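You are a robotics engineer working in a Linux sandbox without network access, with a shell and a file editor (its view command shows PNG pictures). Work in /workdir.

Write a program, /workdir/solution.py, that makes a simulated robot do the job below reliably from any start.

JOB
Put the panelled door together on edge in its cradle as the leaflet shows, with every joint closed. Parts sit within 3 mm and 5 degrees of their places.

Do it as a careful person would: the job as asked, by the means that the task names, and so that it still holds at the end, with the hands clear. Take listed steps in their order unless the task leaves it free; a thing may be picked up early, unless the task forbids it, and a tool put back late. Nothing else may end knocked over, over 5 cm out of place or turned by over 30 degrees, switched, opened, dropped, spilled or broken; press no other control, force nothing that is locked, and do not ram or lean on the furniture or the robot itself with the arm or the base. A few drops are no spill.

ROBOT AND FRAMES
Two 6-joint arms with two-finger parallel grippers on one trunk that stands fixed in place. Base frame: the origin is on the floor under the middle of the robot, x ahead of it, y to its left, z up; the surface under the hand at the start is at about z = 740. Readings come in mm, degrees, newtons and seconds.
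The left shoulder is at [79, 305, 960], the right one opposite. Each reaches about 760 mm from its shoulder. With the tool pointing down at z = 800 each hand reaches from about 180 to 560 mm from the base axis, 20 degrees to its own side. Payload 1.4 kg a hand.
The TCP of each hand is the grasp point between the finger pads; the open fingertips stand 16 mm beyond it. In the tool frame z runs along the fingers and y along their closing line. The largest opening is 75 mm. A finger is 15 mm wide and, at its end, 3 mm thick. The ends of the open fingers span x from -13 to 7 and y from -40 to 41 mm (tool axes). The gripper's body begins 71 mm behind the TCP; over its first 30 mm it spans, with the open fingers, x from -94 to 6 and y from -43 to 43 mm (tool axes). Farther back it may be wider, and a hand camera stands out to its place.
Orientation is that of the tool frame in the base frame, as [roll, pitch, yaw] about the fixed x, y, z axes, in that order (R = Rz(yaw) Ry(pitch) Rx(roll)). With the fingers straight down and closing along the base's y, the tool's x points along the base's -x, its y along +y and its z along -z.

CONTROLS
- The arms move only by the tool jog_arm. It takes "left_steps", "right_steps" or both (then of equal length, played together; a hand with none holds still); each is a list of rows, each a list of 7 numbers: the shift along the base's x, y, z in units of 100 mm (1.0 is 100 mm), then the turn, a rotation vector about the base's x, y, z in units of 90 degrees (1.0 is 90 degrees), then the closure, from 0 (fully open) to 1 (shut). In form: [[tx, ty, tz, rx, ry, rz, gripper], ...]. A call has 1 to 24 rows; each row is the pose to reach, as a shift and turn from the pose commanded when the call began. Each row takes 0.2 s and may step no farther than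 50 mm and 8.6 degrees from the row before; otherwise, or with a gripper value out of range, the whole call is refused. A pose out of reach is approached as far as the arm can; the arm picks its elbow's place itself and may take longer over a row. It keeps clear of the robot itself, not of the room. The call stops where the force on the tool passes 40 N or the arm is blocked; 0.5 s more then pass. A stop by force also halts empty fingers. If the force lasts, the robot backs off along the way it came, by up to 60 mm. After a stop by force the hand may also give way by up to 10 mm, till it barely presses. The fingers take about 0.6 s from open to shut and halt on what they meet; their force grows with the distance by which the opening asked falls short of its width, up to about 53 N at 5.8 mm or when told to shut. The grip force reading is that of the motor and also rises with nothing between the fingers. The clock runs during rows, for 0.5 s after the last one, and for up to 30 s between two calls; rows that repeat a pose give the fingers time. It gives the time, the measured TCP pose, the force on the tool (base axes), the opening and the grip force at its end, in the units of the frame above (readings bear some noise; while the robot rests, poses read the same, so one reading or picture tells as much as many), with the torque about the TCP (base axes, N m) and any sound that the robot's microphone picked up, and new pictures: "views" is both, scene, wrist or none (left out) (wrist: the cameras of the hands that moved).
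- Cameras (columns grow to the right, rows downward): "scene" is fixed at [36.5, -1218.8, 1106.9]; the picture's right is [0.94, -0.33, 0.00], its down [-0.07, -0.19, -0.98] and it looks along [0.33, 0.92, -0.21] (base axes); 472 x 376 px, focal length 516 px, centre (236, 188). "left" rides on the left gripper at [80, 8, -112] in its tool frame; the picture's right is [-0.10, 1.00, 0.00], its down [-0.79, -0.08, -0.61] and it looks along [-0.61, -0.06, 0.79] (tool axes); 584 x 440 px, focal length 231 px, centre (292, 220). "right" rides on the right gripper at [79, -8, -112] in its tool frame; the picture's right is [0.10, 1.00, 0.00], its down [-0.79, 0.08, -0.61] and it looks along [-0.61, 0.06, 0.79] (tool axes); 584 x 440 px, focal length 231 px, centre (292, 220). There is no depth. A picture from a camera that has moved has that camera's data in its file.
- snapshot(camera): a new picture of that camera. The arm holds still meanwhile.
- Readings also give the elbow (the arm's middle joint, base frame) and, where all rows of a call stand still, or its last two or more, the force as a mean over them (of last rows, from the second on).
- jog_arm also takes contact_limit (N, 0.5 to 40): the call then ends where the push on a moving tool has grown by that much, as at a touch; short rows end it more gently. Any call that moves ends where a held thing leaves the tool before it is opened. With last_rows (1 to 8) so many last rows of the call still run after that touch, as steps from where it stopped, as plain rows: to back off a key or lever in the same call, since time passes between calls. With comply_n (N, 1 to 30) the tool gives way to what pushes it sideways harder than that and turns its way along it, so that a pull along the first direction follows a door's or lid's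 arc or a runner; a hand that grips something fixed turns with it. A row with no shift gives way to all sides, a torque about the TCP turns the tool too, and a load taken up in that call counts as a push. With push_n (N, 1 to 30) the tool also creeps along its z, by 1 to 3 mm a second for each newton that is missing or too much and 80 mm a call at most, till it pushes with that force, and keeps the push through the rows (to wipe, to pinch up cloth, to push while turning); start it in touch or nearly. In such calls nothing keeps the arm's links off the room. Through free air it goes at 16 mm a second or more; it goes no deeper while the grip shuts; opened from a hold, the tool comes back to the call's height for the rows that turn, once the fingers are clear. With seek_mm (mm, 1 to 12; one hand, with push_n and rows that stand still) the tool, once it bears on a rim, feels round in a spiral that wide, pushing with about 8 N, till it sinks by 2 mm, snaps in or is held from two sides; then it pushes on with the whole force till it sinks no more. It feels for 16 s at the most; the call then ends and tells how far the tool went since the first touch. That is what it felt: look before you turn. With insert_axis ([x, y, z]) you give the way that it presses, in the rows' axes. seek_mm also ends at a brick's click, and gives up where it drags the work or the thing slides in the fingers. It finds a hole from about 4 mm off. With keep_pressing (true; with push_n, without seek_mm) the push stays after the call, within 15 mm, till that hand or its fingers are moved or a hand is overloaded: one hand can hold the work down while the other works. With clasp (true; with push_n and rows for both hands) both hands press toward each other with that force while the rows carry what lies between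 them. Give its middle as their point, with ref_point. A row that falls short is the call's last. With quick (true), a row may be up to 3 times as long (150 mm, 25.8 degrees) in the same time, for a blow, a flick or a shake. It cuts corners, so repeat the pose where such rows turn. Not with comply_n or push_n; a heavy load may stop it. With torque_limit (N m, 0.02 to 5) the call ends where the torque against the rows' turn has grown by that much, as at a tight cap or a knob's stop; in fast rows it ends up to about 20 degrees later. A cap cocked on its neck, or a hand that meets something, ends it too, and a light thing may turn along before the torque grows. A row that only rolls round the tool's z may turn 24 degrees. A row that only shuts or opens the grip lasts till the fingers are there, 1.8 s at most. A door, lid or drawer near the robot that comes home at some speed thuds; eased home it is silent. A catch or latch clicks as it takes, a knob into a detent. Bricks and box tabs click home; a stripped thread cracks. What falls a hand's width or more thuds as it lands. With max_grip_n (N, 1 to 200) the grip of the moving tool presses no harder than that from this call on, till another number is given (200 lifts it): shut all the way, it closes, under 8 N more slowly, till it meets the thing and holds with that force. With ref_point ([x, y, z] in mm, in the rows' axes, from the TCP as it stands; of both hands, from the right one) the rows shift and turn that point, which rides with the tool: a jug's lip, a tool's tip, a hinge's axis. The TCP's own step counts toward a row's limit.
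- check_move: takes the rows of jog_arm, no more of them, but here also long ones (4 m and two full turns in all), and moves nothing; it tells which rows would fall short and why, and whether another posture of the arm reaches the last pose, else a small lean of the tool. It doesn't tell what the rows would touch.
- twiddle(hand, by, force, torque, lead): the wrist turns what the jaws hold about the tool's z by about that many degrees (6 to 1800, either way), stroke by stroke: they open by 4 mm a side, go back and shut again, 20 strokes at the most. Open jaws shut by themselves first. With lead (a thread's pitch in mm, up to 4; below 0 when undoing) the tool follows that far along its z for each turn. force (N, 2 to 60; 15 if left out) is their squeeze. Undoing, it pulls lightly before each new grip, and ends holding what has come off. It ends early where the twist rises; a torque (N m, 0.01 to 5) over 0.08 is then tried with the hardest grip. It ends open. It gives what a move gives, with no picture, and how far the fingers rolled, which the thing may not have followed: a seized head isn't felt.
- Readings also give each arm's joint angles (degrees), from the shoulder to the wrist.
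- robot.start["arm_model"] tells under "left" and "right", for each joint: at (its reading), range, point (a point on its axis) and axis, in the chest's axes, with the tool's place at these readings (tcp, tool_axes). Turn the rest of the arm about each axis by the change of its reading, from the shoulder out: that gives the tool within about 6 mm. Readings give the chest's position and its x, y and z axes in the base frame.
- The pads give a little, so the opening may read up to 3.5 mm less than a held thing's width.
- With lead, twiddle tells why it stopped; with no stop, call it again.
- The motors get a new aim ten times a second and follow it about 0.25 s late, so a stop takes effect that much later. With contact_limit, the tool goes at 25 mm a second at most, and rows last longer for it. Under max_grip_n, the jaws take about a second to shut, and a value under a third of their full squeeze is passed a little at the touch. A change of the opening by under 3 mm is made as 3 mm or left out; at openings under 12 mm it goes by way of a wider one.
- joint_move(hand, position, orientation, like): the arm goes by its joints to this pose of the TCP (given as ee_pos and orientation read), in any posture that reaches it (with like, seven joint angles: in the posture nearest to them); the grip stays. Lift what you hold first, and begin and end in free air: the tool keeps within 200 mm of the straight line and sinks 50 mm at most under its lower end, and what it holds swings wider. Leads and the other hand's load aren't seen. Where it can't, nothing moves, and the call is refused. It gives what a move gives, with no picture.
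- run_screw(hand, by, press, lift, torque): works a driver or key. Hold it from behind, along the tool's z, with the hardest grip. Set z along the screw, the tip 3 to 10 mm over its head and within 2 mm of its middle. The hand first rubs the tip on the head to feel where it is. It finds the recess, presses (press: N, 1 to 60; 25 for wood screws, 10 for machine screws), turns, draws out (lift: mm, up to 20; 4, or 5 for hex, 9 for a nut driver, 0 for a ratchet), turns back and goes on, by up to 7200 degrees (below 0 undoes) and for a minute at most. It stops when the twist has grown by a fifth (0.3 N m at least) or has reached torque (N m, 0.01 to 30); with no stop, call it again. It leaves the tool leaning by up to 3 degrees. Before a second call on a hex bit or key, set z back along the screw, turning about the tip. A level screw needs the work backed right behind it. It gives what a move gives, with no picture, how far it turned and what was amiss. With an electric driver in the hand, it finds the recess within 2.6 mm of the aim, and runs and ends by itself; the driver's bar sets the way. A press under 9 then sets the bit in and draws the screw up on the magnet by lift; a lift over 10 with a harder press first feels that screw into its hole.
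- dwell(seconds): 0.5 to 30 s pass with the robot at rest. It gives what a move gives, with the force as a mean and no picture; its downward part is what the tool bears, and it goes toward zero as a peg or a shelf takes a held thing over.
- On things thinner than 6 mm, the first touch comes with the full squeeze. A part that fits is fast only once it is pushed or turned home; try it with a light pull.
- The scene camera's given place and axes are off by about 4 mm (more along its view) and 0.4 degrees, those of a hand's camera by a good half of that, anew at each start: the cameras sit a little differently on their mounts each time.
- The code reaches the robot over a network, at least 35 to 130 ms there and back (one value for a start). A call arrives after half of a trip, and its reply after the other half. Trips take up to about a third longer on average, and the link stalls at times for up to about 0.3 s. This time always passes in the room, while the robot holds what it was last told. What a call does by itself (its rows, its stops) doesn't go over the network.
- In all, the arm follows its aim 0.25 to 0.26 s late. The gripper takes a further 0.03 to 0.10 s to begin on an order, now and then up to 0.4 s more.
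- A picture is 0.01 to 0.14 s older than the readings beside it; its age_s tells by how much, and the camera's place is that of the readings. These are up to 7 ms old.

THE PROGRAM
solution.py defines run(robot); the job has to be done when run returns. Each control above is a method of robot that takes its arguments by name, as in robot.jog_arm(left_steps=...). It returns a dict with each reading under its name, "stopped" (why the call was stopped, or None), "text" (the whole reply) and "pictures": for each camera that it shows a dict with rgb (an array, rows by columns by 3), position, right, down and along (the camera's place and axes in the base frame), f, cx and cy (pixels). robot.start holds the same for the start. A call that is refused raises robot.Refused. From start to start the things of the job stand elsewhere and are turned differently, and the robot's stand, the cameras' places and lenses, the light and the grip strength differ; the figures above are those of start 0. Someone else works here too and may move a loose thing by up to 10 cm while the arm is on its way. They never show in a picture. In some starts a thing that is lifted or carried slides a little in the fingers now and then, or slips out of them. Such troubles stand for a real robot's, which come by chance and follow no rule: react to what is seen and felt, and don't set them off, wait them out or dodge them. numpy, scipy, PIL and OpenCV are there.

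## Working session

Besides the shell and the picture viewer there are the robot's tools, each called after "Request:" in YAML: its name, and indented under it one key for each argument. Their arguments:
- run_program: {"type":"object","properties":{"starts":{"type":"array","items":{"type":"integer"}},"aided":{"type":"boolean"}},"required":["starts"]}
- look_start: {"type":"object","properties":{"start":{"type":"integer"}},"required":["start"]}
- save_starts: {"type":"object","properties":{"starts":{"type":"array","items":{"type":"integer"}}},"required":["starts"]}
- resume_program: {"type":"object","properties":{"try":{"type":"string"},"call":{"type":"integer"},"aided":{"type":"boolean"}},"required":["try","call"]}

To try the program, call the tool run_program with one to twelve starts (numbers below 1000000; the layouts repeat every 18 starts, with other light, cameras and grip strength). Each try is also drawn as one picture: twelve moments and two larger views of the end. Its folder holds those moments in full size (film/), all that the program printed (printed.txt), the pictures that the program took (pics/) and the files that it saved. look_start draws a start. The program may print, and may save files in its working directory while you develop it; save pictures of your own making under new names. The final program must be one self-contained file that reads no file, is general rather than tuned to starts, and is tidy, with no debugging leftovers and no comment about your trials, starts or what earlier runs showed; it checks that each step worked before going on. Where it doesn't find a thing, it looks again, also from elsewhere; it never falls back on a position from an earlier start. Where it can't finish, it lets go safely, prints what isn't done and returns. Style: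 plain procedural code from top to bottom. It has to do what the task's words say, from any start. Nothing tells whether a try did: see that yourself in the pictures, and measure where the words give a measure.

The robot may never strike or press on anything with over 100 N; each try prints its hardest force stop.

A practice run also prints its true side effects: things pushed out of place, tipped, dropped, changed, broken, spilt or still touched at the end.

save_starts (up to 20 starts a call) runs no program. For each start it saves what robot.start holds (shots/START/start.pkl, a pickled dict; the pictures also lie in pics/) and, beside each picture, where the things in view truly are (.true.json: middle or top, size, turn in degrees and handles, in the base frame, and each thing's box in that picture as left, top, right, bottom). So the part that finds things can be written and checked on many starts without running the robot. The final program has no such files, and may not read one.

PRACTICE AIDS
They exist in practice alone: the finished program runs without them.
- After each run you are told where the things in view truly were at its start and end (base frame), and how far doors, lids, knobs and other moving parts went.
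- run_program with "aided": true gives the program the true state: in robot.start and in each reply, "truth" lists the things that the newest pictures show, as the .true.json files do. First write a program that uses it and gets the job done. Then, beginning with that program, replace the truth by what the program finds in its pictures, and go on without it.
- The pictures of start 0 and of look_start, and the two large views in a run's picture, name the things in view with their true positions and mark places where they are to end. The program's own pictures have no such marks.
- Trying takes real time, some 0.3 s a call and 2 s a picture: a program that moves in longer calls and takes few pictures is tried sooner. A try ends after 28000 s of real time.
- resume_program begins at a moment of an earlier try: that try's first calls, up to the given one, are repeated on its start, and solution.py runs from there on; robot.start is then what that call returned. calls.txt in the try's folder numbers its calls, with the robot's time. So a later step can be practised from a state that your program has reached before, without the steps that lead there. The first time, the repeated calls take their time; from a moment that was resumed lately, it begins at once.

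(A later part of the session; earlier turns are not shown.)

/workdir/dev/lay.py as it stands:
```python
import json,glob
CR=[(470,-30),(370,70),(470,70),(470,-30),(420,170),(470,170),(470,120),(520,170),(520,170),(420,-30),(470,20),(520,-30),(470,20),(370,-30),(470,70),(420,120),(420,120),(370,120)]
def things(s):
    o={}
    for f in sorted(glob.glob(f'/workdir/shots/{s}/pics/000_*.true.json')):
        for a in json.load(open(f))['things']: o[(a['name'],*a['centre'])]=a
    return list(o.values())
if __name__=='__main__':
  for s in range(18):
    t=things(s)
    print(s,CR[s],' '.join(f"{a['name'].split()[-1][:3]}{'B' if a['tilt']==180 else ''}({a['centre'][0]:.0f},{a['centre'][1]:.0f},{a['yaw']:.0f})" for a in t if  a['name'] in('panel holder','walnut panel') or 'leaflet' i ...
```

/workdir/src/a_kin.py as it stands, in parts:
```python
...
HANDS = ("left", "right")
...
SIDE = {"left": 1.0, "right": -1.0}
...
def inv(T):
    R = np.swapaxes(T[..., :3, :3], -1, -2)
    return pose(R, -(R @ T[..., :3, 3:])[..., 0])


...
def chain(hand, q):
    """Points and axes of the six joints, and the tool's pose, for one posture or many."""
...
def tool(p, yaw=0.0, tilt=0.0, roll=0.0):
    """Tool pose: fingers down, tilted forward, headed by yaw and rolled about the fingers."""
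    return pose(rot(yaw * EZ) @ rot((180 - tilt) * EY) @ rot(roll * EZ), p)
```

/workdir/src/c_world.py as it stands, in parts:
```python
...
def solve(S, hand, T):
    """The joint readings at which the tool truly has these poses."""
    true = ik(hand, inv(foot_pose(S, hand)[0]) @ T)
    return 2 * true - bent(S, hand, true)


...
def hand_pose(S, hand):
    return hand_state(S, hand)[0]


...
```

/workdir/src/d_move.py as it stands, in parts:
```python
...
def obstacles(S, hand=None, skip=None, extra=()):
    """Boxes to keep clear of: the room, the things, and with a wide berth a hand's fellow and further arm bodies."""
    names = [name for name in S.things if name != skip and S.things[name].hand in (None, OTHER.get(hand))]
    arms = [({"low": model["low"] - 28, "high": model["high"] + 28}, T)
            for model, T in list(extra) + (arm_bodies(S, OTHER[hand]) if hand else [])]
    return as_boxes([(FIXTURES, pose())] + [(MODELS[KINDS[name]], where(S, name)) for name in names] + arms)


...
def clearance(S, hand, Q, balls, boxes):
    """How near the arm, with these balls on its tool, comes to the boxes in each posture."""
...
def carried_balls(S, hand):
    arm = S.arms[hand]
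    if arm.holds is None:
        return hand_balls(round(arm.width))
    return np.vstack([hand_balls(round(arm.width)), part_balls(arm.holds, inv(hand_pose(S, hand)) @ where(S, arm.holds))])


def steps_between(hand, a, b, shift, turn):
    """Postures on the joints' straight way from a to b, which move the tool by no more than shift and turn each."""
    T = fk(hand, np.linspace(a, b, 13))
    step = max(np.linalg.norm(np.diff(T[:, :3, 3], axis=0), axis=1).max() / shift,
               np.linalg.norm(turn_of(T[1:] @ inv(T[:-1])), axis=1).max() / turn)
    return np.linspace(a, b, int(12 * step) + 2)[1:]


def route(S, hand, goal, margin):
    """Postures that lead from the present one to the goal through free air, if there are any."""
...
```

```bash
cd /workdir; cat src/f_grasp.py src/g_work.py
```

```text
# ---------------------------------------------------------------- choosing grasps

FLIPS = [pose(rot(180 * axis)) for axis in (0 * EZ, EZ, EY, EX)]
SAME_LOOK = {"bottom stile": FLIPS[:2], "top stile": FLIPS[:2], "rail": FLIPS[::2], "muntin": FLIPS, "panel": FLIPS}
GRIP_WIDTH = {"bottom stile": 20, "top stile": 20, "rail": 36, "muntin": 32, "panel": 11}
DEPTH = {"bottom stile": 22, "top stile": 18, "rail": 18, "muntin": 18, "panel": 144}
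HANDOVER_COST = 3.0


def backed(T, distance):
    return T @ pose(None, (0, 0, -distance))


def withdrawn(kind, T):
    """Where a hand goes that has let go of a part in the door."""
    return backed(T, 28) if kind in ("rail", "muntin") else shifted(backed(T, 15), 30 * EZ)


@cache
def grasp_list(kind):
    """Tool poses in a part's frame, and how little each is liked."""
    if kind == "panel":
        found = [(tool((0, y, z), yaw, tilt), abs(y) / 40 + (54 - z) / 30 + abs(tilt - 20) / 80)
                 for yaw in (90, -90) for tilt in range(-90, 101, 10) for y in range(-32, 33, 16) for z in (54, 38, 15)]
    elif kind in ("rail", "muntin"):
        found = [(pose(rot(yaw * EZ)) @ tool((7 - np.dot((11, 16), rot(tilt * EZ)[:2, 0]), 0, z), 0, tilt),
                  abs(z + 15) / 30 + abs(tilt - 68) / 20)
                 for yaw in (0, 180) for tilt in range(45, 101, 5) for z in range(-45, 58, 14)]
    else:
        found = [(tool((0, y, z), yaw, tilt), abs(y) / 25 + abs(tilt) / 25 + z / 20)
                 for yaw in (90, -90) for tilt in range(-30, 81, 5) for y in range(-108, 109, 18) for z in (3, 10)]
    G, dislike = np.array([G for G, _ in found]), np.array([cost for _, cost in found])
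    fits = gap(hand_balls(GRIP_WIDTH[kind] + 12), G, as_boxes([(MODELS[kind], pose())])) > 3
    return G[fits], dislike[fits]


def awkward(S, hand, T):
    """A cost for each run of tool poses that grows near the joints' limits; infinite beyond them."""
    room = leeway(solve(S, hand, T)).min(-1)
    return np.where(room > 2, np.maximum(18 - room, 0) ** 2 / 50, np.inf)


def pick_poses(T):
    return np.stack([T, backed(T, 22), backed(T, 45), shifted(T, 30 * EZ)], -3)


def takings(S, name, hand, T, boxes):
    """The cost of each grasp under each flip of a part at T, and a test of whether the hand has room for it."""
    kind = KINDS[name]
    G, dislike = grasp_list(kind)
    poses = pick_poses(T @ np.array(SAME_LOOK[kind])[:, None] @ G)

    @cache
    def has_room(flip, k):
        Q = solve(S, hand, poses[flip, k, :3])
        return np.all(clearance(S, hand, Q, hand_balls(GRIP_WIDTH[kind] + 18), boxes) > (0.5, 3, 6))

    return awkward(S, hand, poses), has_room


def puttings(S, name, hand, goal):
    """The cost of each grasp at the goal, and how far over its seat each has to let go (None: no room at all)."""
    kind = KINDS[name]
    G, dislike = grasp_list(kind)
    boxes, balls = obstacles(S, skip=name), hand_balls(GRIP_WIDTH[kind] + 10)

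    @cache
    def height(k):
        for up in ((0, 12, 24, 36, 48, 60, 72) if kind == "panel" else (0,)):
            T = shifted(goal @ G[k], np.linspace(up, DEPTH[kind], 5)[:, None] * EZ)
            Q = solve(S, hand, np.array([*T, withdrawn(kind, T[0])]))
            if leeway(Q).min() > 2 and clearance(S, hand, Q, balls, boxes).min() > 5:
                return up
        return None

    poses = np.stack([shifted(goal @ G, up * EZ) for up in (DEPTH[kind] / 3, DEPTH[kind] + 10)], 1)
    return dislike + awkward(S, hand, poses), height


def cheapest(cost, test, count):
    """Indices of the lowest costs that pass the test."""
    order = (np.unravel_index(k, cost.shape) for k in np.argsort(cost, None)[:min(500, np.isfinite(cost).sum())])
    return list(islice((index for index in order if test(*index)), count))


def plan_direct(S, name, hand, goal):
    """The best grasp that takes a part straight to its goal."""
    kind = KINDS[name]
    G = grasp_list(kind)[0]
    take_cost, has_room = takings(S, name, hand, where(S, name), obstacles(S))
    put_cost, height = puttings(S, name, hand, goal)
    return [SimpleNamespace(cost=take_cost[flip, k] + put_cost[k] + height(k) / 25, taker=hand, putter=hand, goal=goal,
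                            take=SAME_LOOK[kind][flip] @ G[k], flip=SAME_LOOK[kind][flip], put=G[k], height=height(k))
            for flip, k in cheapest(take_cost + put_cost, lambda flip, k: height(k) is not None and has_room(flip, k), 12)]


@cache
def meeting_places():
    points = np.random.default_rng(0).uniform((230, -120, 950), (470, 120, 1270), (5000, 3))
    return pose(Rot.random(len(points), random_state=0).as_matrix(), points)


def plan_handover(S, name, taker, goal, held=None):
    """The best grasps and place to pass a part from the hand that takes it to the other, which puts it in."""
    kind, putter, places = KINDS[name], OTHER[taker], meeting_places()
    G, dislike = grasp_list(kind)
    flips = SAME_LOOK[kind]
    takes = [(0.0, held)]
    if held is None:
        take_cost, has_room = takings(S, name, taker, where(S, name), obstacles(S))
        takes = [(take_cost[flip, k] + dislike[k] / 4, flips[flip] @ G[k]) for flip, k in cheapest(take_cost, has_room, 120)]
        takes = takes[::len(takes) // 45 + 1]
    put_cost, height = puttings(S, name, putter, goal)
    puts = sorted((put_cost[k] + height(k) / 25, k) for k, in cheapest(put_cost, lambda k: height(k) is not None, 60))
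    puts = [(cost, flip, k) for cost, k in puts[:100 // len(flips)] for flip in flips]
    if not takes or not puts:
        return []

    def strained(hand, T):
        room = np.minimum(leeway(ik(hand, places @ T)), leeway(ik(hand, places @ backed(T, 60))))
        return np.where(room > 9, np.maximum(32 - room, 0) ** 2 / 250, np.inf)

    second = np.array([flip @ G[k] for _, flip, k in puts])
    giving = np.array([cost + strained(taker, T) + (places[:, 2, 3] - 950) / 300 for cost, T in takes])
    getting = np.array([put[0] + strained(putter, T) for put, T in zip(puts, second)])
    balls, body = hand_balls(GRIP_WIDTH[kind] + 18), gripper_body(GRIP_WIDTH[kind] + 18)
    apart = np.array([gap(balls, second, as_boxes([(body, T)])) for _, T in takes])
    place = np.array([(costs + getting).argmin(1) for costs in giving])
    cost = np.take_along_axis(giving, place, 1) + getting[np.arange(len(puts)), place]
    cost += np.where(apart > 6, np.maximum(22 - apart, 0) / 8, np.inf)
    boxes = obstacles(S, skip=name)

    def has_space(i, j):
        Q, R = (solve(S, hand, np.array([backed(places[place[i, j]] @ T, d) for d in (0, 30, 60)]))
                for hand, T in ((taker, takes[i][1]), (putter, second[j])))
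        return (min(leeway(Q).min(), leeway(R).min()) > 5
                and clearance(S, taker, Q, np.vstack([balls, part_balls(name, inv(takes[i][1]))]), boxes).min() > 30
                and clearance(S, putter, R, balls, boxes).min() > 30
                and clearance(S, putter, R, balls, as_boxes(arm_bodies(S, taker, Q[0])[1:])).min() > 30
                and clearance(S, taker, Q, balls, as_boxes(arm_bodies(S, putter, R[0])[1:])).min() > 30)

    return [SimpleNamespace(cost=cost[i, j] + HANDOVER_COST, taker=taker, putter=putter, goal=goal, take=takes[i][1],
                            flip=puts[j][1], put=G[puts[j][2]], height=height(puts[j][2]), place=places[place[i, j]])
            for i, j in cheapest(cost, has_space, 1)]


def plan_part(S, name, goal):
    plans = [plan for hand in HANDS for plan in plan_direct(S, name, hand, goal)]
    if min((plan.cost for plan in plans), default=np.inf) > HANDOVER_COST + 1:
        plans += [plan for hand in HANDS for plan in plan_handover(S, name, hand, goal)]
    return min(plans, key=lambda plan: plan.cost, default=None)


# ---------------------------------------------------------------- taking parts

SEATS = {"bottom stile": pose(None, (0, 0, 30)), "first rail": pose(None, (0, 122, 117)),
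         "second rail": FLIPS[1] @ pose(None, (0, 122, 117)), "muntin": pose(None, (0, 0, 117)),
         "first panel": pose(None, (0, 60, 117)), "second panel": pose(None, (0, -60, 117)),
         "top stile": pose(None, (0, 0, 204))}


def seat(S, name):
    return where(S, "cradle") @ SEATS[name]


def grip_of(S, name):
    """The pose of the tool that holds a part, in the part's frame."""
    return inv(where(S, name)) @ hand_pose(S, S.things[name].hand)


def close_on(S, name, hand, G):
    """Brings a hand to the pose G on a part and shuts it. Tells whether it has the part."""
    width, planned = GRIP_WIDTH[KINDS[name]], where(S, name)
    set_fingers(S, hand, width + 18)
    travel(S, hand, solve(S, hand, backed(planned @ G, 45)))
    for distance in (22, 0):
        look(S, hand)
        if name in S.missing or np.linalg.norm((where(S, name) - planned)[:3, 3]) > 14:
            return False
        settle(S, hand, backed(where(S, name) @ G, distance), 1.5)
    set_fingers(S, hand, 0)
    if abs(S.arms[hand].width - width + 1.5) < 4:
        return True
    set_fingers(S, hand, width + 18)
    glide(S, hand, backed(hand_pose(S, hand), 45))
    return False


def hold(S, name, hand, G, flip):
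    """Notes that a part now lies between a hand's pads, and renames its sides by the flip."""
    T = hand_pose(S, hand)
    off = inv(T) @ where(S, name) @ G
    off = twist(np.r_[off[:3, 3], turn_of(off)] * (1, 0, 1, 0, 1, 0))
    define(S, name, T @ off @ inv(G) @ flip, (2.5, 0.4, 2.5, 1, 1.5, 0.7), hand_state(S, hand)[1], hand, T)
    S.arms[hand].holds, S.in_holder = name, S.in_holder - {name}


def fetch(S, name):
    """Picks a part up, and gives the plan for it."""
    for _ in range(5):
        find_missing(S)
        plan = plan_part(S, name, seat(S, name))
        if plan is None:
            raise Trouble(f"no hand can bring the {name} to its place")
        hand = plan.taker
        park(S, OTHER[hand])
        if close_on(S, name, hand, plan.take):
            hold(S, name, hand, plan.take, plan.flip if plan.putter == hand else pose())
            glide(S, hand, shifted(hand_pose(S, hand), 30 * EZ))
            look(S, hand)
            return plan
    raise Trouble(f"I can't get hold of the {name}")


def hand_over(S, name, plan):
    giver, taker, G = plan.taker, plan.putter, plan.flip @ plan.put
    travel(S, giver, solve(S, giver, plan.place @ grip_of(S, name)))
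    if not close_on(S, name, taker, G):
        raise Trouble(f"the {taker} hand didn't get the {name}")
    hold(S, name, taker, G, plan.flip)
    S.arms[giver].holds = None
    set_fingers(S, giver, GRIP_WIDTH[KINDS[name]] + 18)
    glide(S, giver, backed(hand_pose(S, giver), 55))
    look(S, giver)
    park(S, giver)


# ---------------------------------------------------------------- mating parts

def foot_of(name):
    """The middle of a part's lower end."""
    return MODELS[KINDS[name]]["low"].min(0) * EZ


def offset(S, name, point):
    """How far a point of a part is from its place, in the door's axes."""
    return where(S, "cradle")[:3, :3].T @ (apply(where(S, name), point) - apply(seat(S, name), point))


def raised(S, name, up, aside=(0, 0)):
    return shifted(seat(S, name), where(S, "cradle")[:3, :3] @ (*aside, up))


def leaning(goal, pivot, shift, lean):
    """A part's pose, turned about its pivot and shifted from its goal, both in the goal's axes."""
    return goal @ pose(rot(lean), np.add(pivot, shift)) @ pose(None, -np.asarray(pivot, float))


def place(S, name, T, within=1.0, point=(0, 0, 0)):
    """Brings a held part through free air to a pose."""
    grip = grip_of(S, name)
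    settle(S, S.things[name].hand, T @ grip, within, apply(inv(grip), point))


def press(S, name, poses, force, point):
    """Leads a held part through poses while it pushes with a force at one of its points."""
    hand, grip = S.things[name].hand, grip_of(S, name)
    Q = postures(S, hand, [T @ grip for T in poses])
    torque = np.degrees(np.asarray(force, float) @ jacobian(hand, S.arms[hand].q, apply(where(S, name), point))[:3]) / 1000
    return send(S, hand, lead(S, hand, Q) + torque / STIFFNESS)


def slide(S, name, T, force=(0, 0, 0), steps=4, point=(0, 0, 0)):
    return press(S, name, [between(where(S, name), T, min(k / steps, 1)) for k in range(1, steps + 3)], force, point)


def bring(S, name, plan):
    """Carries a part to over its seat, and sets the other hand to watch. Gives the hands whose cameras see it."""
    hand, kind = plan.putter, KINDS[name]
    grip, half = grip_of(S, name), MODELS[kind]["high"][0, 1]
    travel(S, hand, solve(S, hand, raised(S, name, DEPTH[kind] + 24) @ grip))
    loosen(S, name, (2, 0.1, 2, 0.3, 2, 0.3), hand_pose(S, hand))
    look(S, hand)
    points = apply(raised(S, name, DEPTH[kind]), foot_of(name) + np.array(
        [(x, y, z) for x in (-11, 11) for y in (-half, 0, half) for z in (-8, 2, 25)]))
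    across = np.cross(EZ, points.mean(0) - camera_state(S, {"hand": hand})[0][:3, 3])
    faces = 0.9 * np.outer(BOTH, across / np.linalg.norm(across)) + 0.44 * EZ
    lowest = raised(S, name, plan.height) @ grip
    later = [body for T in (lowest, withdrawn(kind, lowest)) for body in arm_bodies(S, hand, solve(S, hand, T))]
    try:
        go_look(S, [OTHER[hand]], points, 130 + half / 3, 330, faces, later)
    except NoWay:
        return [hand]
    return [hand, OTHER[hand]]


def watch(S, eyes):
    for hand in eyes:
        look(S, hand)


def cradle_stile(S, name, eyes):
    """Leads the stile into the cradle, which has no chamfer: one edge first, against an end and a side, then upright."""
    corner = np.array([10, 140, -18])

    def at(roll, pitch, x, y, z):
        return leaning(seat(S, name), corner, (0.5 - x, 0.5 - y, z), (-pitch, roll, 0))

    for up in (28, 25):
        place(S, name, at(14, 2, 4, 6, up), 1, corner)
        watch(S, eyes)
    for T, force, steps in (((14, 2, 4, 6, 18), (0, 0, 0), 4), ((14, 2, 4, -2, 18), (0, 2, 0), 4), ((14, 0, 4, -2, 18), (0, 2, 0), 4),
                            ((14, 0, -2, -1, 17), (3, 1, 0), 4), ((0, 0, -1, 0, 11), (2, 0, -2), 8), ((0, 0, 0.5, 0.5, -1), (0, 0, -6), 6)):
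        slide(S, name, at(*T), force, steps)


def enter(S, name, eyes):
    """Sets a part's lower end into the mortises or grooves under it. Tells whether it has gone in."""
    depth, foot = DEPTH[KINDS[name]], foot_of(name)
    place(S, name, raised(S, name, depth + 9), 3, foot)
    watch(S, eyes)
    place(S, name, raised(S, name, depth + 4), 1.3, foot)
    push = np.zeros(2)
    for k in range(5):
        slide(S, name, raised(S, name, depth - 2), (*push, -6 if k else -3), point=foot)
        watch(S, eyes)
        off = offset(S, name, foot)
        if off[2] < depth - 4:
            return True
        push = -3 * off[:2] / max(np.linalg.norm(off[:2]), 1)
    return False


def let_go(S, name):
    """Eases the push on a part, opens the fingers and draws the hand away."""
    hand, kind = S.things[name].hand, KINDS[name]
    arm = S.arms[hand]
    send(S, hand, [arm.q + arm.sag] * 2)
    T, rows = thing_state(S, name)
    define(S, name, T, 0.3, rows)
    arm.holds = None
    set_fingers(S, hand, GRIP_WIDTH[kind] + 14)
    glide(S, hand, withdrawn(kind, hand_pose(S, hand)))


def put_in(S, name, plan):
    eyes = bring(S, name, plan)
    if name == "bottom stile":
        cradle_stile(S, name, eyes)
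    else:
        if not any(enter(S, name, eyes) for _ in range(4)):
            raise Trouble(f"the {name} doesn't go in")
        if name in PANELS:
            for up in np.linspace(DEPTH["panel"], plan.height, 5)[1:-1]:
                slide(S, name, raised(S, name, up), (0, 0, -0.5), 6)
                watch(S, eyes)
        slide(S, name, raised(S, name, plan.height - 1), (0, 0, -1 if plan.height else -6), 6)
    watch(S, eyes)
    let_go(S, name)
    define(S, name, seat(S, name), (0.3, 0.3, 0.3, 0.1, 0.2, 0.1), thing_state(S, "cradle")[1])
    S.done.append(name)
    watch(S, eyes)
    park_both(S)
```

```bash
cd /workdir; cat dev/hook.py dev/watch.py dev/ex10.py dev/build.py dev/t11.py; cat dev/o.sh; ls dev runs
```

```text
import pickle as _pickle, copy as _copy, traceback as _tb
np.set_printoptions(precision=2,suppress=True,linewidth=200)
_LOG=[];_G=SimpleNamespace(out=None,calls=0,t=0,cpu0=0,S=None)
def P(*a):
    if _G.out is None: _G.out=open('out.txt','w')
    print(f'[{_G.calls}]',*a,file=_G.out,flush=True)
def _dump(S):
    d={k:v for k,v in vars(S).items() if k!='robot'}
    return _pickle.dumps(d)
class _Spy:
    def __init__(s,r): s.r=r;s.start=r.start;s.Refused=r.Refused
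    def __getattr__(s,n):
        f=getattr(s.r,n)
        def g(**k):
            st=_dump(_G.S) if _G.S is not None else None
            r=f(**k);_G.calls+=1;_G.t=r.get('t',_G.t)
            if st is not None and not r.get('pictures'): st=_pickle.dumps({a:b for a,b in _pickle.loads(st).items() if a!='P'})
            _LOG.append(dict(n=_G.calls,name=n,args=k,reply=r,S=st))
            if r.get('stopped'): P('STOPPED',r['stopped'])
            return r
        return g
def _mark(S,tag):
    P('MARK',tag,f't={_G.t} cpu={_time.process_time()-_G.cpu0:.0f} real={_time.monotonic()-_G.t0:.0f}')
    open(f'state_{_G.calls}.pkl','wb').write(_dump(S))
def _main(robot,f,limit,state=None):
    _watchdog(limit);_G.cpu0=_time.process_time();_G.t0=_time.monotonic()
    spy=_Spy(robot)
    if state is not None: _G.calls=state[0];S=SimpleNamespace(robot=spy,**_pickle.loads(state[1]))
    else: S=new_state(spy)
    _G.S=S
    for a in S.arms.values(): a.lash=getattr(a,'lash',a.side)
    try: f(S)
    except BaseException as e:
        P(_tb.format_exc());print('EXC',repr(e)[:200])
    _mark(S,'end')
    _pickle.dump(_LOG,open('log.pkl','wb'))
    _sig.alarm(0)
_look0=look
def look(S,hand):
    v=_look0(S,hand)
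    P('look',hand,' '.join(f"{n[:3]}{n[-3:]}:{a}/{b:.2f}" for n,(a,b) in v['seen'].items()),'LOST '+','.join(v['lost']) if v['lost'] else '')
    _LOG[-1]['after']=_dump(S)
    return v
_move0=move
def move(S,hand,Q):
    _move0(S,hand,Q);a=S.arms[hand]
    if getattr(_G,'verbose',1): P('move',hand,len(Q),'err',Q[-1]-a.q,'sag',a.sag)
def rel(S,name,point=(0,0,0)):
    T=inv(seat(S,name))@where(S,name)
    return f"{name} d={apply(T,point)-point} turn={turn_of(T)}"
def force(S,h):
    r=[l['reply'] for l in _LOG if l['name']!='snapshot'][-1]
    return f"F={np.array(r.get(h+'_mean force') or r[h+'_force'])} w={r[h+'_width']}"
def desc(o):
    T=o.goal@o.put;z=T[:3,2]
    return f"{o.taker[0]}{o.putter[0]} c{o.cost:.1f} p{o.put[1,3]:.0f},{o.put[2,3]:.0f} dir{np.degrees(np.arctan2(z[1],z[0])):.0f}/{np.degrees(np.arccos(-z[2])):.0f} h{o.height}"
def _wrap(n,after):
    f=globals()[n]
    def g(S,*a,**k):
        r=f(S,*a,**k);after(S,r,*a,**k);return r
    globals()[n]=g
def _held(S): return ' | '.join(rel(S,a.holds,foot_of(a.holds))+' '+force(S,h) for h,a in S.arms.items() if a.holds)
_wrap('place',lambda S,r,*a,**k:P('place',_held(S)))
_wrap('press',lambda S,r,n,ps,F,p,**k:P('press',np.array(F,float).reshape(-1,3)[-1],_held(S)))
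_wrap('watch',lambda S,r,*a,**k:P('   watch',_held(S)))
_wrap('plan_part',lambda S,r,n,*a,**k:P('plan',n,desc(r) if r else None))
_wrap('hold',lambda S,r,n,h,*a,**k:P('hold',n,h,force(S,h)))
import os as _os, threading as _th, time as _time, sys as _sys, signal as _sig
class _Timeout(BaseException): pass
def _watchdog(limit):
    def f():
        t0=_time.monotonic()
        e=_th.Event()
        while _time.monotonic()-t0<limit+40: e.wait(2)
        print('WATCHDOG kill',flush=True); _os._exit(3)
    _th.Thread(target=f,daemon=True).start()
    def g(*a): raise _Timeout()
    try:
        _sig.signal(_sig.SIGALRM,g); _sig.alarm(int(limit))
    except Exception as e: print('no alarm',e)
def _ex(S):
    _G.verbose=0
    if S.arms['left'].holds=='bottom stile':
        let_go(S,'bottom stile');S.done.append('bottom stile');look(S,'left');P(rel(S,'bottom stile'))
    if S.missing: survey(S);_mark(S,'survey');sort_sticks(S);_mark(S,'sorted')
    for name in SEATS:
        if name in S.done: continue
        if not S.things[name].hand: S.plan=fetch(S,name);_mark(S,'fetched '+name)
        plan=S.plan
        if S.things[name].hand!=plan.putter: hand_over(S,name,plan);_mark(S,'handed')
        put_in(S,name,plan);_mark(S,'done '+name)
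def run(robot): _main(robot,_ex,900,_STATE)
import sys,glob,base64,zlib
# build.py EXPERIMENT [RUN CALL]
src=''.join(open(f).read() for f in sorted(glob.glob('/workdir/src/*.py')))
if sys.argv[1]=='final': open('/workdir/solution.py','w').write(src);sys.exit()
st='_STATE=None\n'
if len(sys.argv)>2:
    b=open(f'/workdir/runs/{sys.argv[2]}/state_{sys.argv[3]}.pkl','rb').read()
    st=f'import base64,zlib\n_STATE=({sys.argv[3]},zlib.decompress(base64.b64decode("{base64.b64encode(zlib.compress(b)).decode()}")))\n'
open('/workdir/solution.py','w').write(src+'\n'+open('/workdir/dev/watch.py').read()+open('/workdir/dev/hook.py').read()+st+open(f'/workdir/dev/{sys.argv[1]}.py').read())
exec(open('/workdir/dev/base.py').read())
run=sys.argv[1]
L=pickle.load(open(f'runs/{run}/log.pkl','rb'))
l=L[-1];print(l['reply']['text']);S=SimpleNamespace(**pickle.loads(open(sorted(glob.glob(f'runs/{run}/state_*'),key=os.path.getmtime)[-1],'rb').read()))
take_readings(S,l['reply'])
for h in HANDS:
    print(h,S.arms[h].q);print(chain(h,S.arms[h].q)[0],chain(h,S.arms[h].q)[2])
for h in HANDS:
  for k,b in enumerate(arm_bodies(S,OTHER[h])):
    print(h,k,clearance(S,h,S.arms[h].q,carried_balls(S,h),as_boxes([b])))
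print(np.array(list(l['args'].values())[0]))
#!/bin/bash
# o.sh RUNPREFIX [from call] : out.txt without looks
for f in /workdir/runs/$1*/out.txt; do echo "== $f"; awk -v a=${2:-0} -v b=${3:-99999} '{ if (match($0,/^\[[0-9]+\]/)) n=substr($0,2,RLENGTH-2)+0; if (n>=a && n<=b) print }' $f | grep -v -E '\^\^|~~|^ +File "solution.py", line [0-9]+, in (g|_main|_ex)$' | ( [ -n "$LOOK" ] && cat || grep -v '\] look' ) | cut -c1-${W:-170}; done
dev:
base.py
build.py
cal1.py
cal2.py
cal3.py
cal4.py
ex10.py
ex11.py
ex12.py
ex2.py
ex3.py
ex4.py
ex5.py
ex6.py
ex7.py
ex8.py
ex9.py
hook.py
kin0.py
kp.py
lay.py
mock0.py
models0.py
o.sh
ortho.py
ov.py
ov0.png
ov1.png
ov2.png
ov3.png
ov4.png
ov5.png
pv.py
reach.py
s.png
sheet.py
stand.py
sub.py
t1.py
t10.py
t11.py
t12.py
t13.py
t14.py
t15.py
t16.py
t2.py
t3.py
t4.py
t5.py
t6.py
t7.py
t8.py
t9.py
watch.py

runs:
002_start1
003_start0
004_start13
004_start31
005_start13
005_start31
006_start2
007_start0
008_start19
008_start20
008_start22
008_start25
008_start27
008_start28
008_start29
008_start31
008_start32
008_start35
009_start22
009_start28
009_start31
009_start35
010_start31
010_start35
011_start35
012_start35
013_start11
014_start35
015_start35
016_start35
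017_start11
018_start35
019_start35
020_start35
021_start35
```

```bash
cd /workdir; cat src/b_see.py; cat dev/t3.py; nproc; free -g
```

```text
# ---------------------------------------------------------------- edges of box models in a picture

GAMMA = 2.2


def blocks(boxes, stuff="robot"):
    """A body made of boxes (x0, x1, y0, y1, z0, z1)."""
    boxes = np.array(boxes, float).reshape(-1, 3, 2)
    return {"low": boxes.min(-1), "high": boxes.max(-1), "stuff": stuff}


def solid(boxes, stuff, rims=(), blunt=np.inf):
    """A body with points along its edges and along further rims, none farther than blunt from z = 0."""
    model = blocks(boxes, stuff)
    lines = [(np.array(a, float), np.array(b, float), False) for a, b in rims]
    for low, high in zip(model["low"], model["high"]):
        for k in range(3):
            for a, b in ((low, low), (low, high), (high, low), (high, high)):
                corner = np.where(np.arange(3) == (k + 1) % 3, a, b)
                lines.append((np.where(np.arange(3) == k, low, corner), np.where(np.arange(3) == k, high, corner), True))
    found = []
    for start, end, boxed in lines:
        length = np.linalg.norm(end - start)
        t = (end - start) / length
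        s = np.arange(0.5, length, 1.0)
        P = start + s[:, None] * t
        keep = np.abs(P[:, 2]) < blunt
        if boxed:
            u, v = np.roll(t, 1) * 0.02, np.roll(t, 2) * 0.02
            Q = P[:, None, None] + np.array([u + v, u - v, v - u, -u - v])[:, None]
            keep &= np.all((Q > model["low"]) & (Q < model["high"]), -1).any(-1).sum(-1) % 2 == 1
        found.append((P[keep], np.tile(t, (keep.sum(), 1)), np.minimum(s, length - s)[keep]))
    model["points"], model["tangents"], model["room"] = (np.concatenate(a) for a in zip(*found))
    return model


def gripper_mask(hand, opening, shape):
    """Where a hand's camera sees its own gripper."""
    s = np.clip(opening / 75.0, 0, 1)
    outlines = [([(291, 187), (292, 210), (290, 335), (245, 335), (221, 299), (228, 279), (279, 213)],
                 [(230, 192), (236, 210), (235, 335), (187, 350), (123, 305), (135, 287), (215, 215)]),
                ([(292, 187), (304, 212), (350, 270), (366, 316), (345, 360), (303, 300), (291, 200)],
                 [(357, 182), (377, 206), (452, 259), (488, 307), (440, 364), (367, 300), (353, 195)]),
                ([(188, 305), (360, 298), (360, 340), (180, 340)], [(300, 300), (480, 290), (440, 340), (300, 340)]),
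                ([(187, 335), (428, 326), (438, 386), (383, 441), (224, 441), (186, 398), (173, 378)],) * 2]
    mask = np.zeros(shape[:2], np.uint8)
    for shut, wide in outlines:
        cv2.fillPoly(mask, [np.round((1 - s) * np.array(shut) + s * np.array(wide)).astype(np.int32)], 1)
    mask = cv2.dilate(mask, cv2.getStructuringElement(cv2.MORPH_ELLIPSE, (19, 19)))
    return (mask if hand == "left" else mask[:, ::-1]) > 0


def camera_pose(picture):
    u, _, vt = np.linalg.svd(np.array([picture["right"], picture["down"], picture["along"]]).T)
    return pose(u @ vt, picture["position"])


def project(view, X):
    return view["f"] * X[..., :2] / np.maximum(X[..., 2:], 1.0) + view["centre"]


def cast(scene, rays):
    """Depth, index of the thing and face normal where rays from the camera first meet the scene."""
    depth, thing, normal = np.full(len(rays), np.inf), np.full(len(rays), -1), np.zeros((len(rays), 3))
    for k, (model, T) in enumerate(scene):
        origin = -T[:3, :3].T @ T[:3, 3]
        d = 1.0 / (rays @ T[:3, :3] + 1e-12)[:, None]
        a, b = (model["low"] - origin) * d, (model["high"] - origin) * d
        near = np.minimum(a, b)
        enter = near.max(-1)
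        enter[(enter > np.maximum(a, b).min(-1)) | (enter < 0)] = np.inf
        box = enter.argmin(1)
        first = enter[np.arange(len(rays)), box]
        hit = np.flatnonzero(first < depth)
        depth[hit], thing[hit] = first[hit], k
        normal[hit] = T[:3, :3].T[near[hit, box[hit]].argmax(-1)]
    return depth, thing, normal


def visible_edges(view, scene, wanted, spacing=5.0):
    """Points on the edges that should show. The scene lists (model, pose in the camera's frame)."""
    height, width = view["mask"].shape
    found = []
    for k in wanted:
        model, T = scene[k]
        X, t = apply(T, model["points"]), model["tangents"] @ T[:3, :3].T
        uv = project(view, X)
        step = project(view, X + t) - uv
        speed = np.linalg.norm(step, axis=1) + 1e-9
        i = np.flatnonzero((X[:, 2] > 15) & np.all((uv > 4) & (uv < (width - 5, height - 5)), 1)
                           & (model["room"] * speed > 1.5))
        i = i[~view["mask"][uv[i, 1].astype(int), uv[i, 0].astype(int)]]
        i = i[np.diff(np.floor(np.cumsum(speed[i]) / spacing), prepend=-1) > 0]
        found.append((np.full(len(i), k), i, X[i], uv[i], step[i] / speed[i, None]))
    thing, index, X, uv, along = (np.concatenate(a) for a in zip(*found))
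    across = np.c_[-along[:, 1], along[:, 0]]
    pixels = np.vstack([uv, uv - 1.2 * across, uv + 1.2 * across])
    depth, hit, normal = cast(scene, np.c_[(pixels - view["centre"]) / view["f"], np.ones(len(pixels))])
    depth, hit, normal = depth.reshape(3, -1), hit.reshape(3, -1), normal.reshape(3, -1, 3)
    stuff = np.array([m["stuff"] for m, _ in scene] + [""])[hit]
    alike = (stuff[1] == stuff[2]) & (np.abs((normal[1] * normal[2]).sum(1)) > 0.9)
    rim = np.abs(depth[1] - X[:, 2]) + np.abs(depth[2] - X[:, 2]) < 0.1 * X[:, 2]
    keep = (depth[0] > X[:, 2] - 0.7) & ((hit[1] == thing) | (hit[2] == thing)) & (~alike | rim)
    keep &= (stuff[1] != "robot") & (stuff[2] != "robot")
    outward = (hit[2] < 0).astype(float) - (hit[1] < 0)
    edges = {"thing": thing, "index": index, "X": X, "uv": uv, "across": across, "outward": outward}
    return {key: value[keep] for key, value in edges.items()}


def edge_profiles(view, edges, reach):
    """How much of an edge the picture shows at each half pixel across the expected edges."""
    s = np.arange(-reach - 0.5, reach + 0.51, 0.5)
    across = edges["across"]
    along = np.c_[across[:, 1], -across[:, 0]]
    grid = (edges["uv"][:, None] + s[:, None] * across[:, None]).astype(np.float32)
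    strips = [cv2.remap(view["light"], grid + np.float32(a * along[:, None]), None, cv2.INTER_CUBIC,
                        borderMode=cv2.BORDER_REPLICATE) for a in (-1.6, 0.0, 1.6)]
    light = sum(strips) / 3
    colour = 255 * np.maximum(light, 0) ** (1 / GAMMA)
    gradient = np.linalg.norm(light[:, 2:] - light[:, :-2], axis=-1)
    contrast = np.linalg.norm(colour[:, 4:] - colour[:, :-4], axis=-1) / (1.2 + colour[:, 2:-2].mean(-1) / 55)
    redness = (colour[..., 0] - colour[..., 1]) / (colour.sum(-1) + 40)
    redness = np.pad(redness, ((0, 0), (3, 3)), "edge")
    drop = (redness[:, :-8] - redness[:, 8:]) * edges["outward"][:, None]
    trust = np.where(edges["outward"][:, None] != 0, np.clip(0.6 + 14 * drop, 0.05, 1.2), 0.8)
    hidden = cv2.remap(view["mask"].astype(np.uint8), grid[:, 1:-1].copy(), None, cv2.INTER_NEAREST,
                       borderMode=cv2.BORDER_CONSTANT, borderValue=1) > 0
    left, middle, right = gradient[:, :-2], gradient[:, 1:-1], gradient[:, 2:]
    peak = (middle > left) & (middle >= right) & (contrast > 3) & ~hidden[:, 1:-1]
    peak &= middle > 0.3 * cv2.dilate(gradient, np.ones((1, 9), np.uint8))[:, 1:-1]
    place = s[2:-2] + 0.25 * (left - right) / np.minimum(left - 2 * middle + right, -1e-9) * peak
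    strength = peak * trust[:, 1:-1] * contrast ** 2 / (contrast ** 2 + 100)
    return place, strength


def nearest_edges(place, strength, blur):
    """For each expected offset, the offset of the likeliest edge and how well it fits."""
    rows = np.arange(len(place))[:, None]
    top = np.argsort(-strength, 1)[:, :8]
    at, weight = place[rows, top], strength[rows, top]
    s = (np.arange(place.shape[1]) - (place.shape[1] - 1) / 2) * 0.5
    fit = weight[:, None] / (1 + ((at[:, None] - s[:, None]) / blur) ** 2) ** 2
    best = fit.argmax(-1)
    return at[rows, best], fit.max(-1)


def edge_jacobian(view, edges):
    """Pixels across each edge per mm of shift and per degree of turn about the camera, in its axes."""
    X, n = edges["X"], edges["across"]
    g = np.c_[n, -(n * X[:, :2]).sum(1) / X[:, 2]] * (view["f"] / X[:, 2:])
    return np.c_[g, np.radians(np.cross(X, g))]


def align(view, edges, J, known, tries, reach):
    """The best change of unit-variance parameters, now at known, for edges that move by J per unit of them."""
    place, strength = edge_profiles(view, edges, reach)
    rows = np.arange(len(J))
    spread = np.percentile(np.linalg.norm(J, axis=1), 80)
    E = np.random.default_rng(0).normal(size=(tries, J.shape[1])) * min(1.1, reach / 2.5 / spread)
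    E[0] = 0
    for blur in [b for b in (6.0, 3.0) if b < reach / 2] + [1.6, 0.9]:
        at, fit = nearest_edges(place, strength, blur)
        for _ in range(4):
            cell = np.round(2 * E @ J.T + (place.shape[1] - 1) / 2).astype(int)
            inside = (cell >= 0) & (cell < place.shape[1])
            cell = np.clip(cell, 0, place.shape[1] - 1)
            target, quality = at[rows, cell], fit[rows, cell] * inside
            weight = quality / (0.7 * blur) ** 2
            score = quality.sum(1) - 0.5 * ((E + known) ** 2).sum(1)
            H = (J.T * weight[:, None]) @ J + np.eye(J.shape[1])
            E = np.linalg.solve(H, ((weight * target) @ J - known)[..., None])[..., 0]
        order = np.argsort(-score)
        result = E[order[0]], H[order[0]], quality[order[0]]
        E = E[order[:max(1, len(E) // 2)]]
    return result


def sample(view, image, X):
    """An image's values at points of the camera's frame, and whether the camera sees there."""
    uv = project(view, X).astype(np.float32).reshape(-1, X.shape[-2], 2)
    values = cv2.remap(image, uv, None, cv2.INTER_LINEAR)
    hidden = cv2.remap(view["mask"].astype(np.uint8), uv, None, cv2.INTER_NEAREST, borderValue=1)
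    return values.reshape(X.shape[:-1] + image.shape[2:]), (hidden.reshape(X.shape[:-1]) == 0) & (X[..., 2] > 10)
exec(open('/workdir/dev/base.py').read())
def world(s):
    st=pickle.load(open(f'/workdir/shots/{s}/start.pkl','rb'));W=truth_world(s)
    S=new_state(SimpleNamespace(start=st));take_readings(S,st)
    for n,T in W.items(): define(S,n,T,(.5,.5,.2,.2,.2,.4))
    A=apply(W['bottom stile'],[(0,140,0),(0,-140,0)])
    x=max(CR[s][0]+280,*[p[0]+40 for p in A if abs(p[1]-CR[s][1]-40)<230],0)
    define(S,'leaflet',pose(rot(30*EY),(x,CR[s][1]+60,740)),(1,1,.2,.2,.2,.4))
    return S
TURN={9:(-16,0),10:(16,0),11:(20,0),14:(-22,30),3:(-8,0)}
def desc(o):
    if not o: return '----NONE----'
    T=o.goal@o.put;z=T[:3,2]
    return f"{o.taker[0]}{o.putter[0] if o.putter!=o.taker else ''} c{o.cost:.1f} p{o.put[1,3]:.0f},{o.put[2,3]:.0f} dir{np.degrees(np.arctan2(z[1],z[0])):.0f}/{np.degrees(np.arccos(-z[2])):.0f}{'u' if T[2,0]>.01 else ''} h{o.height}"+(f' z{o.place[2,3]:.0f}' if o.putter!=o.taker else '')
if __name__=='__main__':
  for s in range(18):
    S=world(s);c=where(S,'cradle');o=[];t=time.time()
    def do(n,goal,ns=None):
        b=[plan_part(S,m,goal) for m in ns or [n]];o.append(n[:3]+n[-3:]+': '+' / '.join(map(desc,b)));define(S,n,goal,.1)
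    do('bottom stile',c@pose(None,(0,0,30)))
    do('first rail',c@pose(None,(0,122,117)))
    do('second rail',c@pose(rot(180*EZ),(0,-122,117)))
    do('muntin',c@pose(None,(0,0,117)))
    if s in TURN:
        p=where(S,'holder')[:3,3]
        for n in('first panel','second panel','holder'): define(S,n,shifted(turned(where(S,n),TURN[s][0]*EZ,p),-TURN[s][1]*EX),.1)
    do('first panel',c@pose(None,(0,60,117)))
    do('second panel',c@pose(None,(0,-60,117)))
    do('top stile',c@pose(None,(0,0,204)))
    print(s,CR[s],f'{time.time()-t:.1f}s',' | '.join(o),flush=True)
2
               total        used        free      shared  buff/cache   available
Mem:               3           0           3           0           0           3
Swap:              0           0           0
```

View /workdir/start0/pics/000_scene.png

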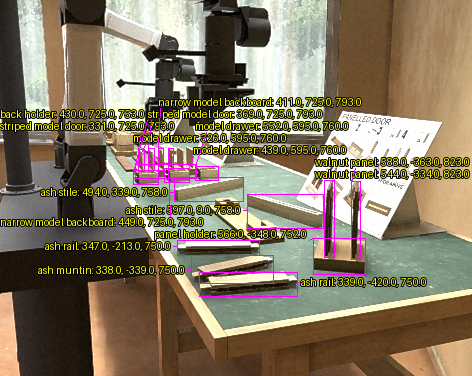

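```bash
cd /workdir; cat dev/base.py; ls runs/019_start35 runs/021_start35; cat > dev/t17.py <<'E'
exec(open('/workdir/dev/base.py').read())
S=SimpleNamespace(**pickle.loads(open('runs/019_start35/state_151.pkl','rb').read()))
for h in HANDS:
    print(h,S.arms[h].q,hand_pose(S,h)[:3,3]);print(chain(h,S.arms[h].q)[0])
hand='right'
goal=solve(S,hand,tool((235, SIDE[hand] * 490, 1020), SIDE[hand] * 48, 15))
start, balls, boxes = S.arms[hand].q, carried_balls(S, hand), obstacles(S, hand)
print(goal,clearance(S,hand,np.array([start,goal]),balls,boxes))
for k in range(len(boxes[0])):
    b=(boxes[0][[0,k]],boxes[1][[0,k]])
    c=clearance(S,hand,start,balls,b)[0]
    if c<40: print(k,c,inv(boxes[0][k].astype(float))[:3,3],boxes[1][k])
for q in steps_between(hand,start,goal,30,8): print(q,clearance(S,hand,q,balls,boxes))
for m in (24,12):
    t=time.time();print(m,route(S,hand,goal,m),time.time()-t)
E
python3 dev/t17.py
```

```text
import pickle,json,sys,time,glob,os
sys.path.insert(0,'/workdir/dev');from sheet import sheet
from lay import CR,things
for _f in sorted(glob.glob('/workdir/src/*.py')): exec(compile(open(_f).read(),_f,'exec'))
np.set_printoptions(precision=2,suppress=True,linewidth=200)
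def truth_world(s,ts=None):
    W={'cradle':pose(None,(*CR[s%18],740))};n={'rail':0,'panel':0};A=rot(-90*EZ)
    for t in ts or things(s%18):
        R=rot(t['yaw']*EZ);c=t['centre']
        if t['name']=='ash stile': W['top stile' if t['tilt']>90 else 'bottom stile']=pose(R@A,c)
        if t['name']=='ash muntin': W['muntin']=pose(R@rot(90*EX)@A,c)
        if t['name']=='ash rail':
            T=pose(R@rot(90*EX)@A,c)
            if T[1,1]<0: T=T@pose(rot(180*EZ))
            W[('first','second')[n['rail']]+' rail']=T;n['rail']+=1
        if t['name']=='walnut panel': W[('first','second')[n['panel']]+' panel']=pose(R@A,c);n['panel']+=1
    if 'second panel' in W:
        a,b=W['first panel'],W['second panel'];W['holder']=pose(a[:3,:3],(*(a[:2,3]+b[:2,3])/2,740))
    return W
def overlay(S,view,names=None,s=2,gam=.8):
    C=camera_state(S,view)[0];order=list(S.things)
    ed=visible_edges(view,scene_from(S,view,C),[order.index(n) for n in names or order],4)
    im=cv2.resize((255*(view['rgb']/255)**gam).astype('u1'),None,fx=s,fy=s,interpolation=cv2.INTER_CUBIC)
    if len(ed['uv']):
        pl,st=edge_profiles(view,ed,4);q=nearest_edges(pl,st,.9)[1][:,(pl.shape[1]-1)//2]
        for uv,k in zip(ed['uv'],q): cv2.circle(im,tuple(np.round(((uv+.5)*s-.5)*16).astype(int)),12,(0,255,255) if k>.3 else (255,0,0),-1,cv2.LINE_AA,4)
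    return np.ascontiguousarray(im[::-1,::-1])
runs/019_start35:
calls.txt
film
film.png
log.pkl
out.txt
pics
printed.txt
solution.py
state_151.pkl

runs/021_start35:
calls.txt
film
film.png
log.pkl
out.txt
pics
printed.txt
solution.py
state_116.pkl
left [-46.84  -6.42 102.37  70.3   87.68   1.13] [ 234.28  486.91 1016.05]
[[  60.    300.    960.  ]
 [  73.68  314.59  960.  ]
 [  53.49  293.06 1222.35]
 [ 224.44  475.35 1256.6 ]
 [ 236.47  488.18 1184.72]
 [ 236.47  488.18 1184.72]]
right [ 75.84  65.89  48.86  29.23 153.58  50.54] [334.04 241.81 854.87]
[[  60.   -300.    960.  ]
 [  64.89 -280.61  960.  ]
 [ 123.84  -46.96 1067.84]
 [ 184.42  193.13 1019.76]
 [ 195.07  235.32  959.91]
 [ 195.07  235.32  959.91]]
[-46.86  -6.66 100.94  71.1   90.1   -1.99] [ 8.9  49.87]
1 8.897705078125 [  2.5  -0.  732.5] [152.5 460.  132.5]
2 19.443740844726562 [  -0.    -0.  1282.5] [ 45.   45.  417.5]
3 39.358848571777344 [ 60.  300.  932.5] [45.  45.  67.5]
15 11.585740089416504 [371.18 244.76 857.37] [10. 18. 69.]
48 13.03802490234375 [  59.86  305.36 1092.69] [195.  73.  68.]
[ 72.92  64.16  50.1   30.23 152.06  49.29] [-11.89]
[ 70.    62.44  51.34  31.23 150.55  48.04] [-11.07]
[ 67.07  60.71  52.58  32.22 149.04  46.79] [-11.34]
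[ 64.15  58.98  53.82  33.22 147.53  45.54] [-0.33]
[ 61.23  57.25  55.06  34.22 146.02  44.29] [19.69]
[ 58.31  55.53  56.3   35.21 144.51  43.04] [36.88]
[ 55.39  53.8   57.54  36.21 143.    41.79] [35.12]
[ 52.47  52.07  58.78  37.21 141.49  40.54] [33.73]
[ 49.55  50.34  60.02  38.21 139.97  39.29] [32.74]
[ 46.62  48.62  61.26  39.2  138.46  38.04] [32.15]
[ 43.7   46.89  62.5   40.2  136.95  36.79] [31.94]
[ 40.78  45.16  63.74  41.2  135.44  35.53] [32.11]
[ 37.86  43.43  64.98  42.19 133.93  34.28] [24.94]
[ 34.94  41.71  66.22  43.19 132.42  33.03] [29.19]
[ 32.02  39.98  67.46  44.19 130.91  31.78] [31.44]
[ 29.1   38.25  68.7   45.18 129.4   30.53] [34.82]
[ 26.18  36.52  69.94  46.18 127.88  29.28] [37.65]
[ 23.25  34.8   71.18  47.18 126.37  28.03] [39.23]
[ 20.33  33.07  72.42  48.17 124.86  26.78] [40.54]
[ 17.41  31.34  73.66  49.17 123.35  25.53] [41.63]
[ 14.49  29.61  74.9   50.17 121.84  24.28] [42.51]
[ 11.57  27.89  76.14  51.16 120.33  23.03] [43.22]
[  8.65  26.16  77.38  52.16 118.82  21.78] [43.81]
[  5.73  24.43  78.62  53.16 117.31  20.53] [44.3]
[  2.8   22.7   79.86  54.16 115.79  19.28] [44.74]
[ -0.12  20.98  81.1   55.15 114.28  18.02] [45.16]
[ -3.04  19.25  82.34  56.15 112.77  16.77] [45.59]
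[ -5.96  17.52  83.58  57.15 111.26  15.52] [46.06]
[ -8.88  15.79  84.82  58.14 109.75  14.27] [46.6]
[-11.8   14.07  86.06  59.14 108.24  13.02] [47.22]
[-14.72  12.34  87.3   60.14 106.73  11.77] [47.94]
[-17.65  10.61  88.54  61.13 105.22  10.52] [48.7]
[-20.57   8.88  89.78  62.13 103.7    9.27] [49.35]
[-23.49   7.16  91.02  63.13 102.19   8.02] [49.87]
[-26.41   5.43  92.26  64.12 100.68   6.77] [50.28]
[-29.33   3.7   93.5   65.12  99.17   5.52] [50.57]
[-32.25   1.97  94.74  66.12  97.66   4.27] [50.74]
[-35.17   0.25  95.98  67.11  96.15   3.02] [50.8]
[-38.1   -1.48  97.22  68.11  94.64   1.77] [50.74]
[-41.02  -3.21  98.46  69.11  93.13   0.51] [50.56]
[-43.94  -4.94  99.7   70.11  91.61  -0.74] [50.27]
[-46.86  -6.66 100.94  71.1   90.1   -1.99] [49.87]
24 [] 1.8876760005950928
12 [] 1.8443396091461182
```

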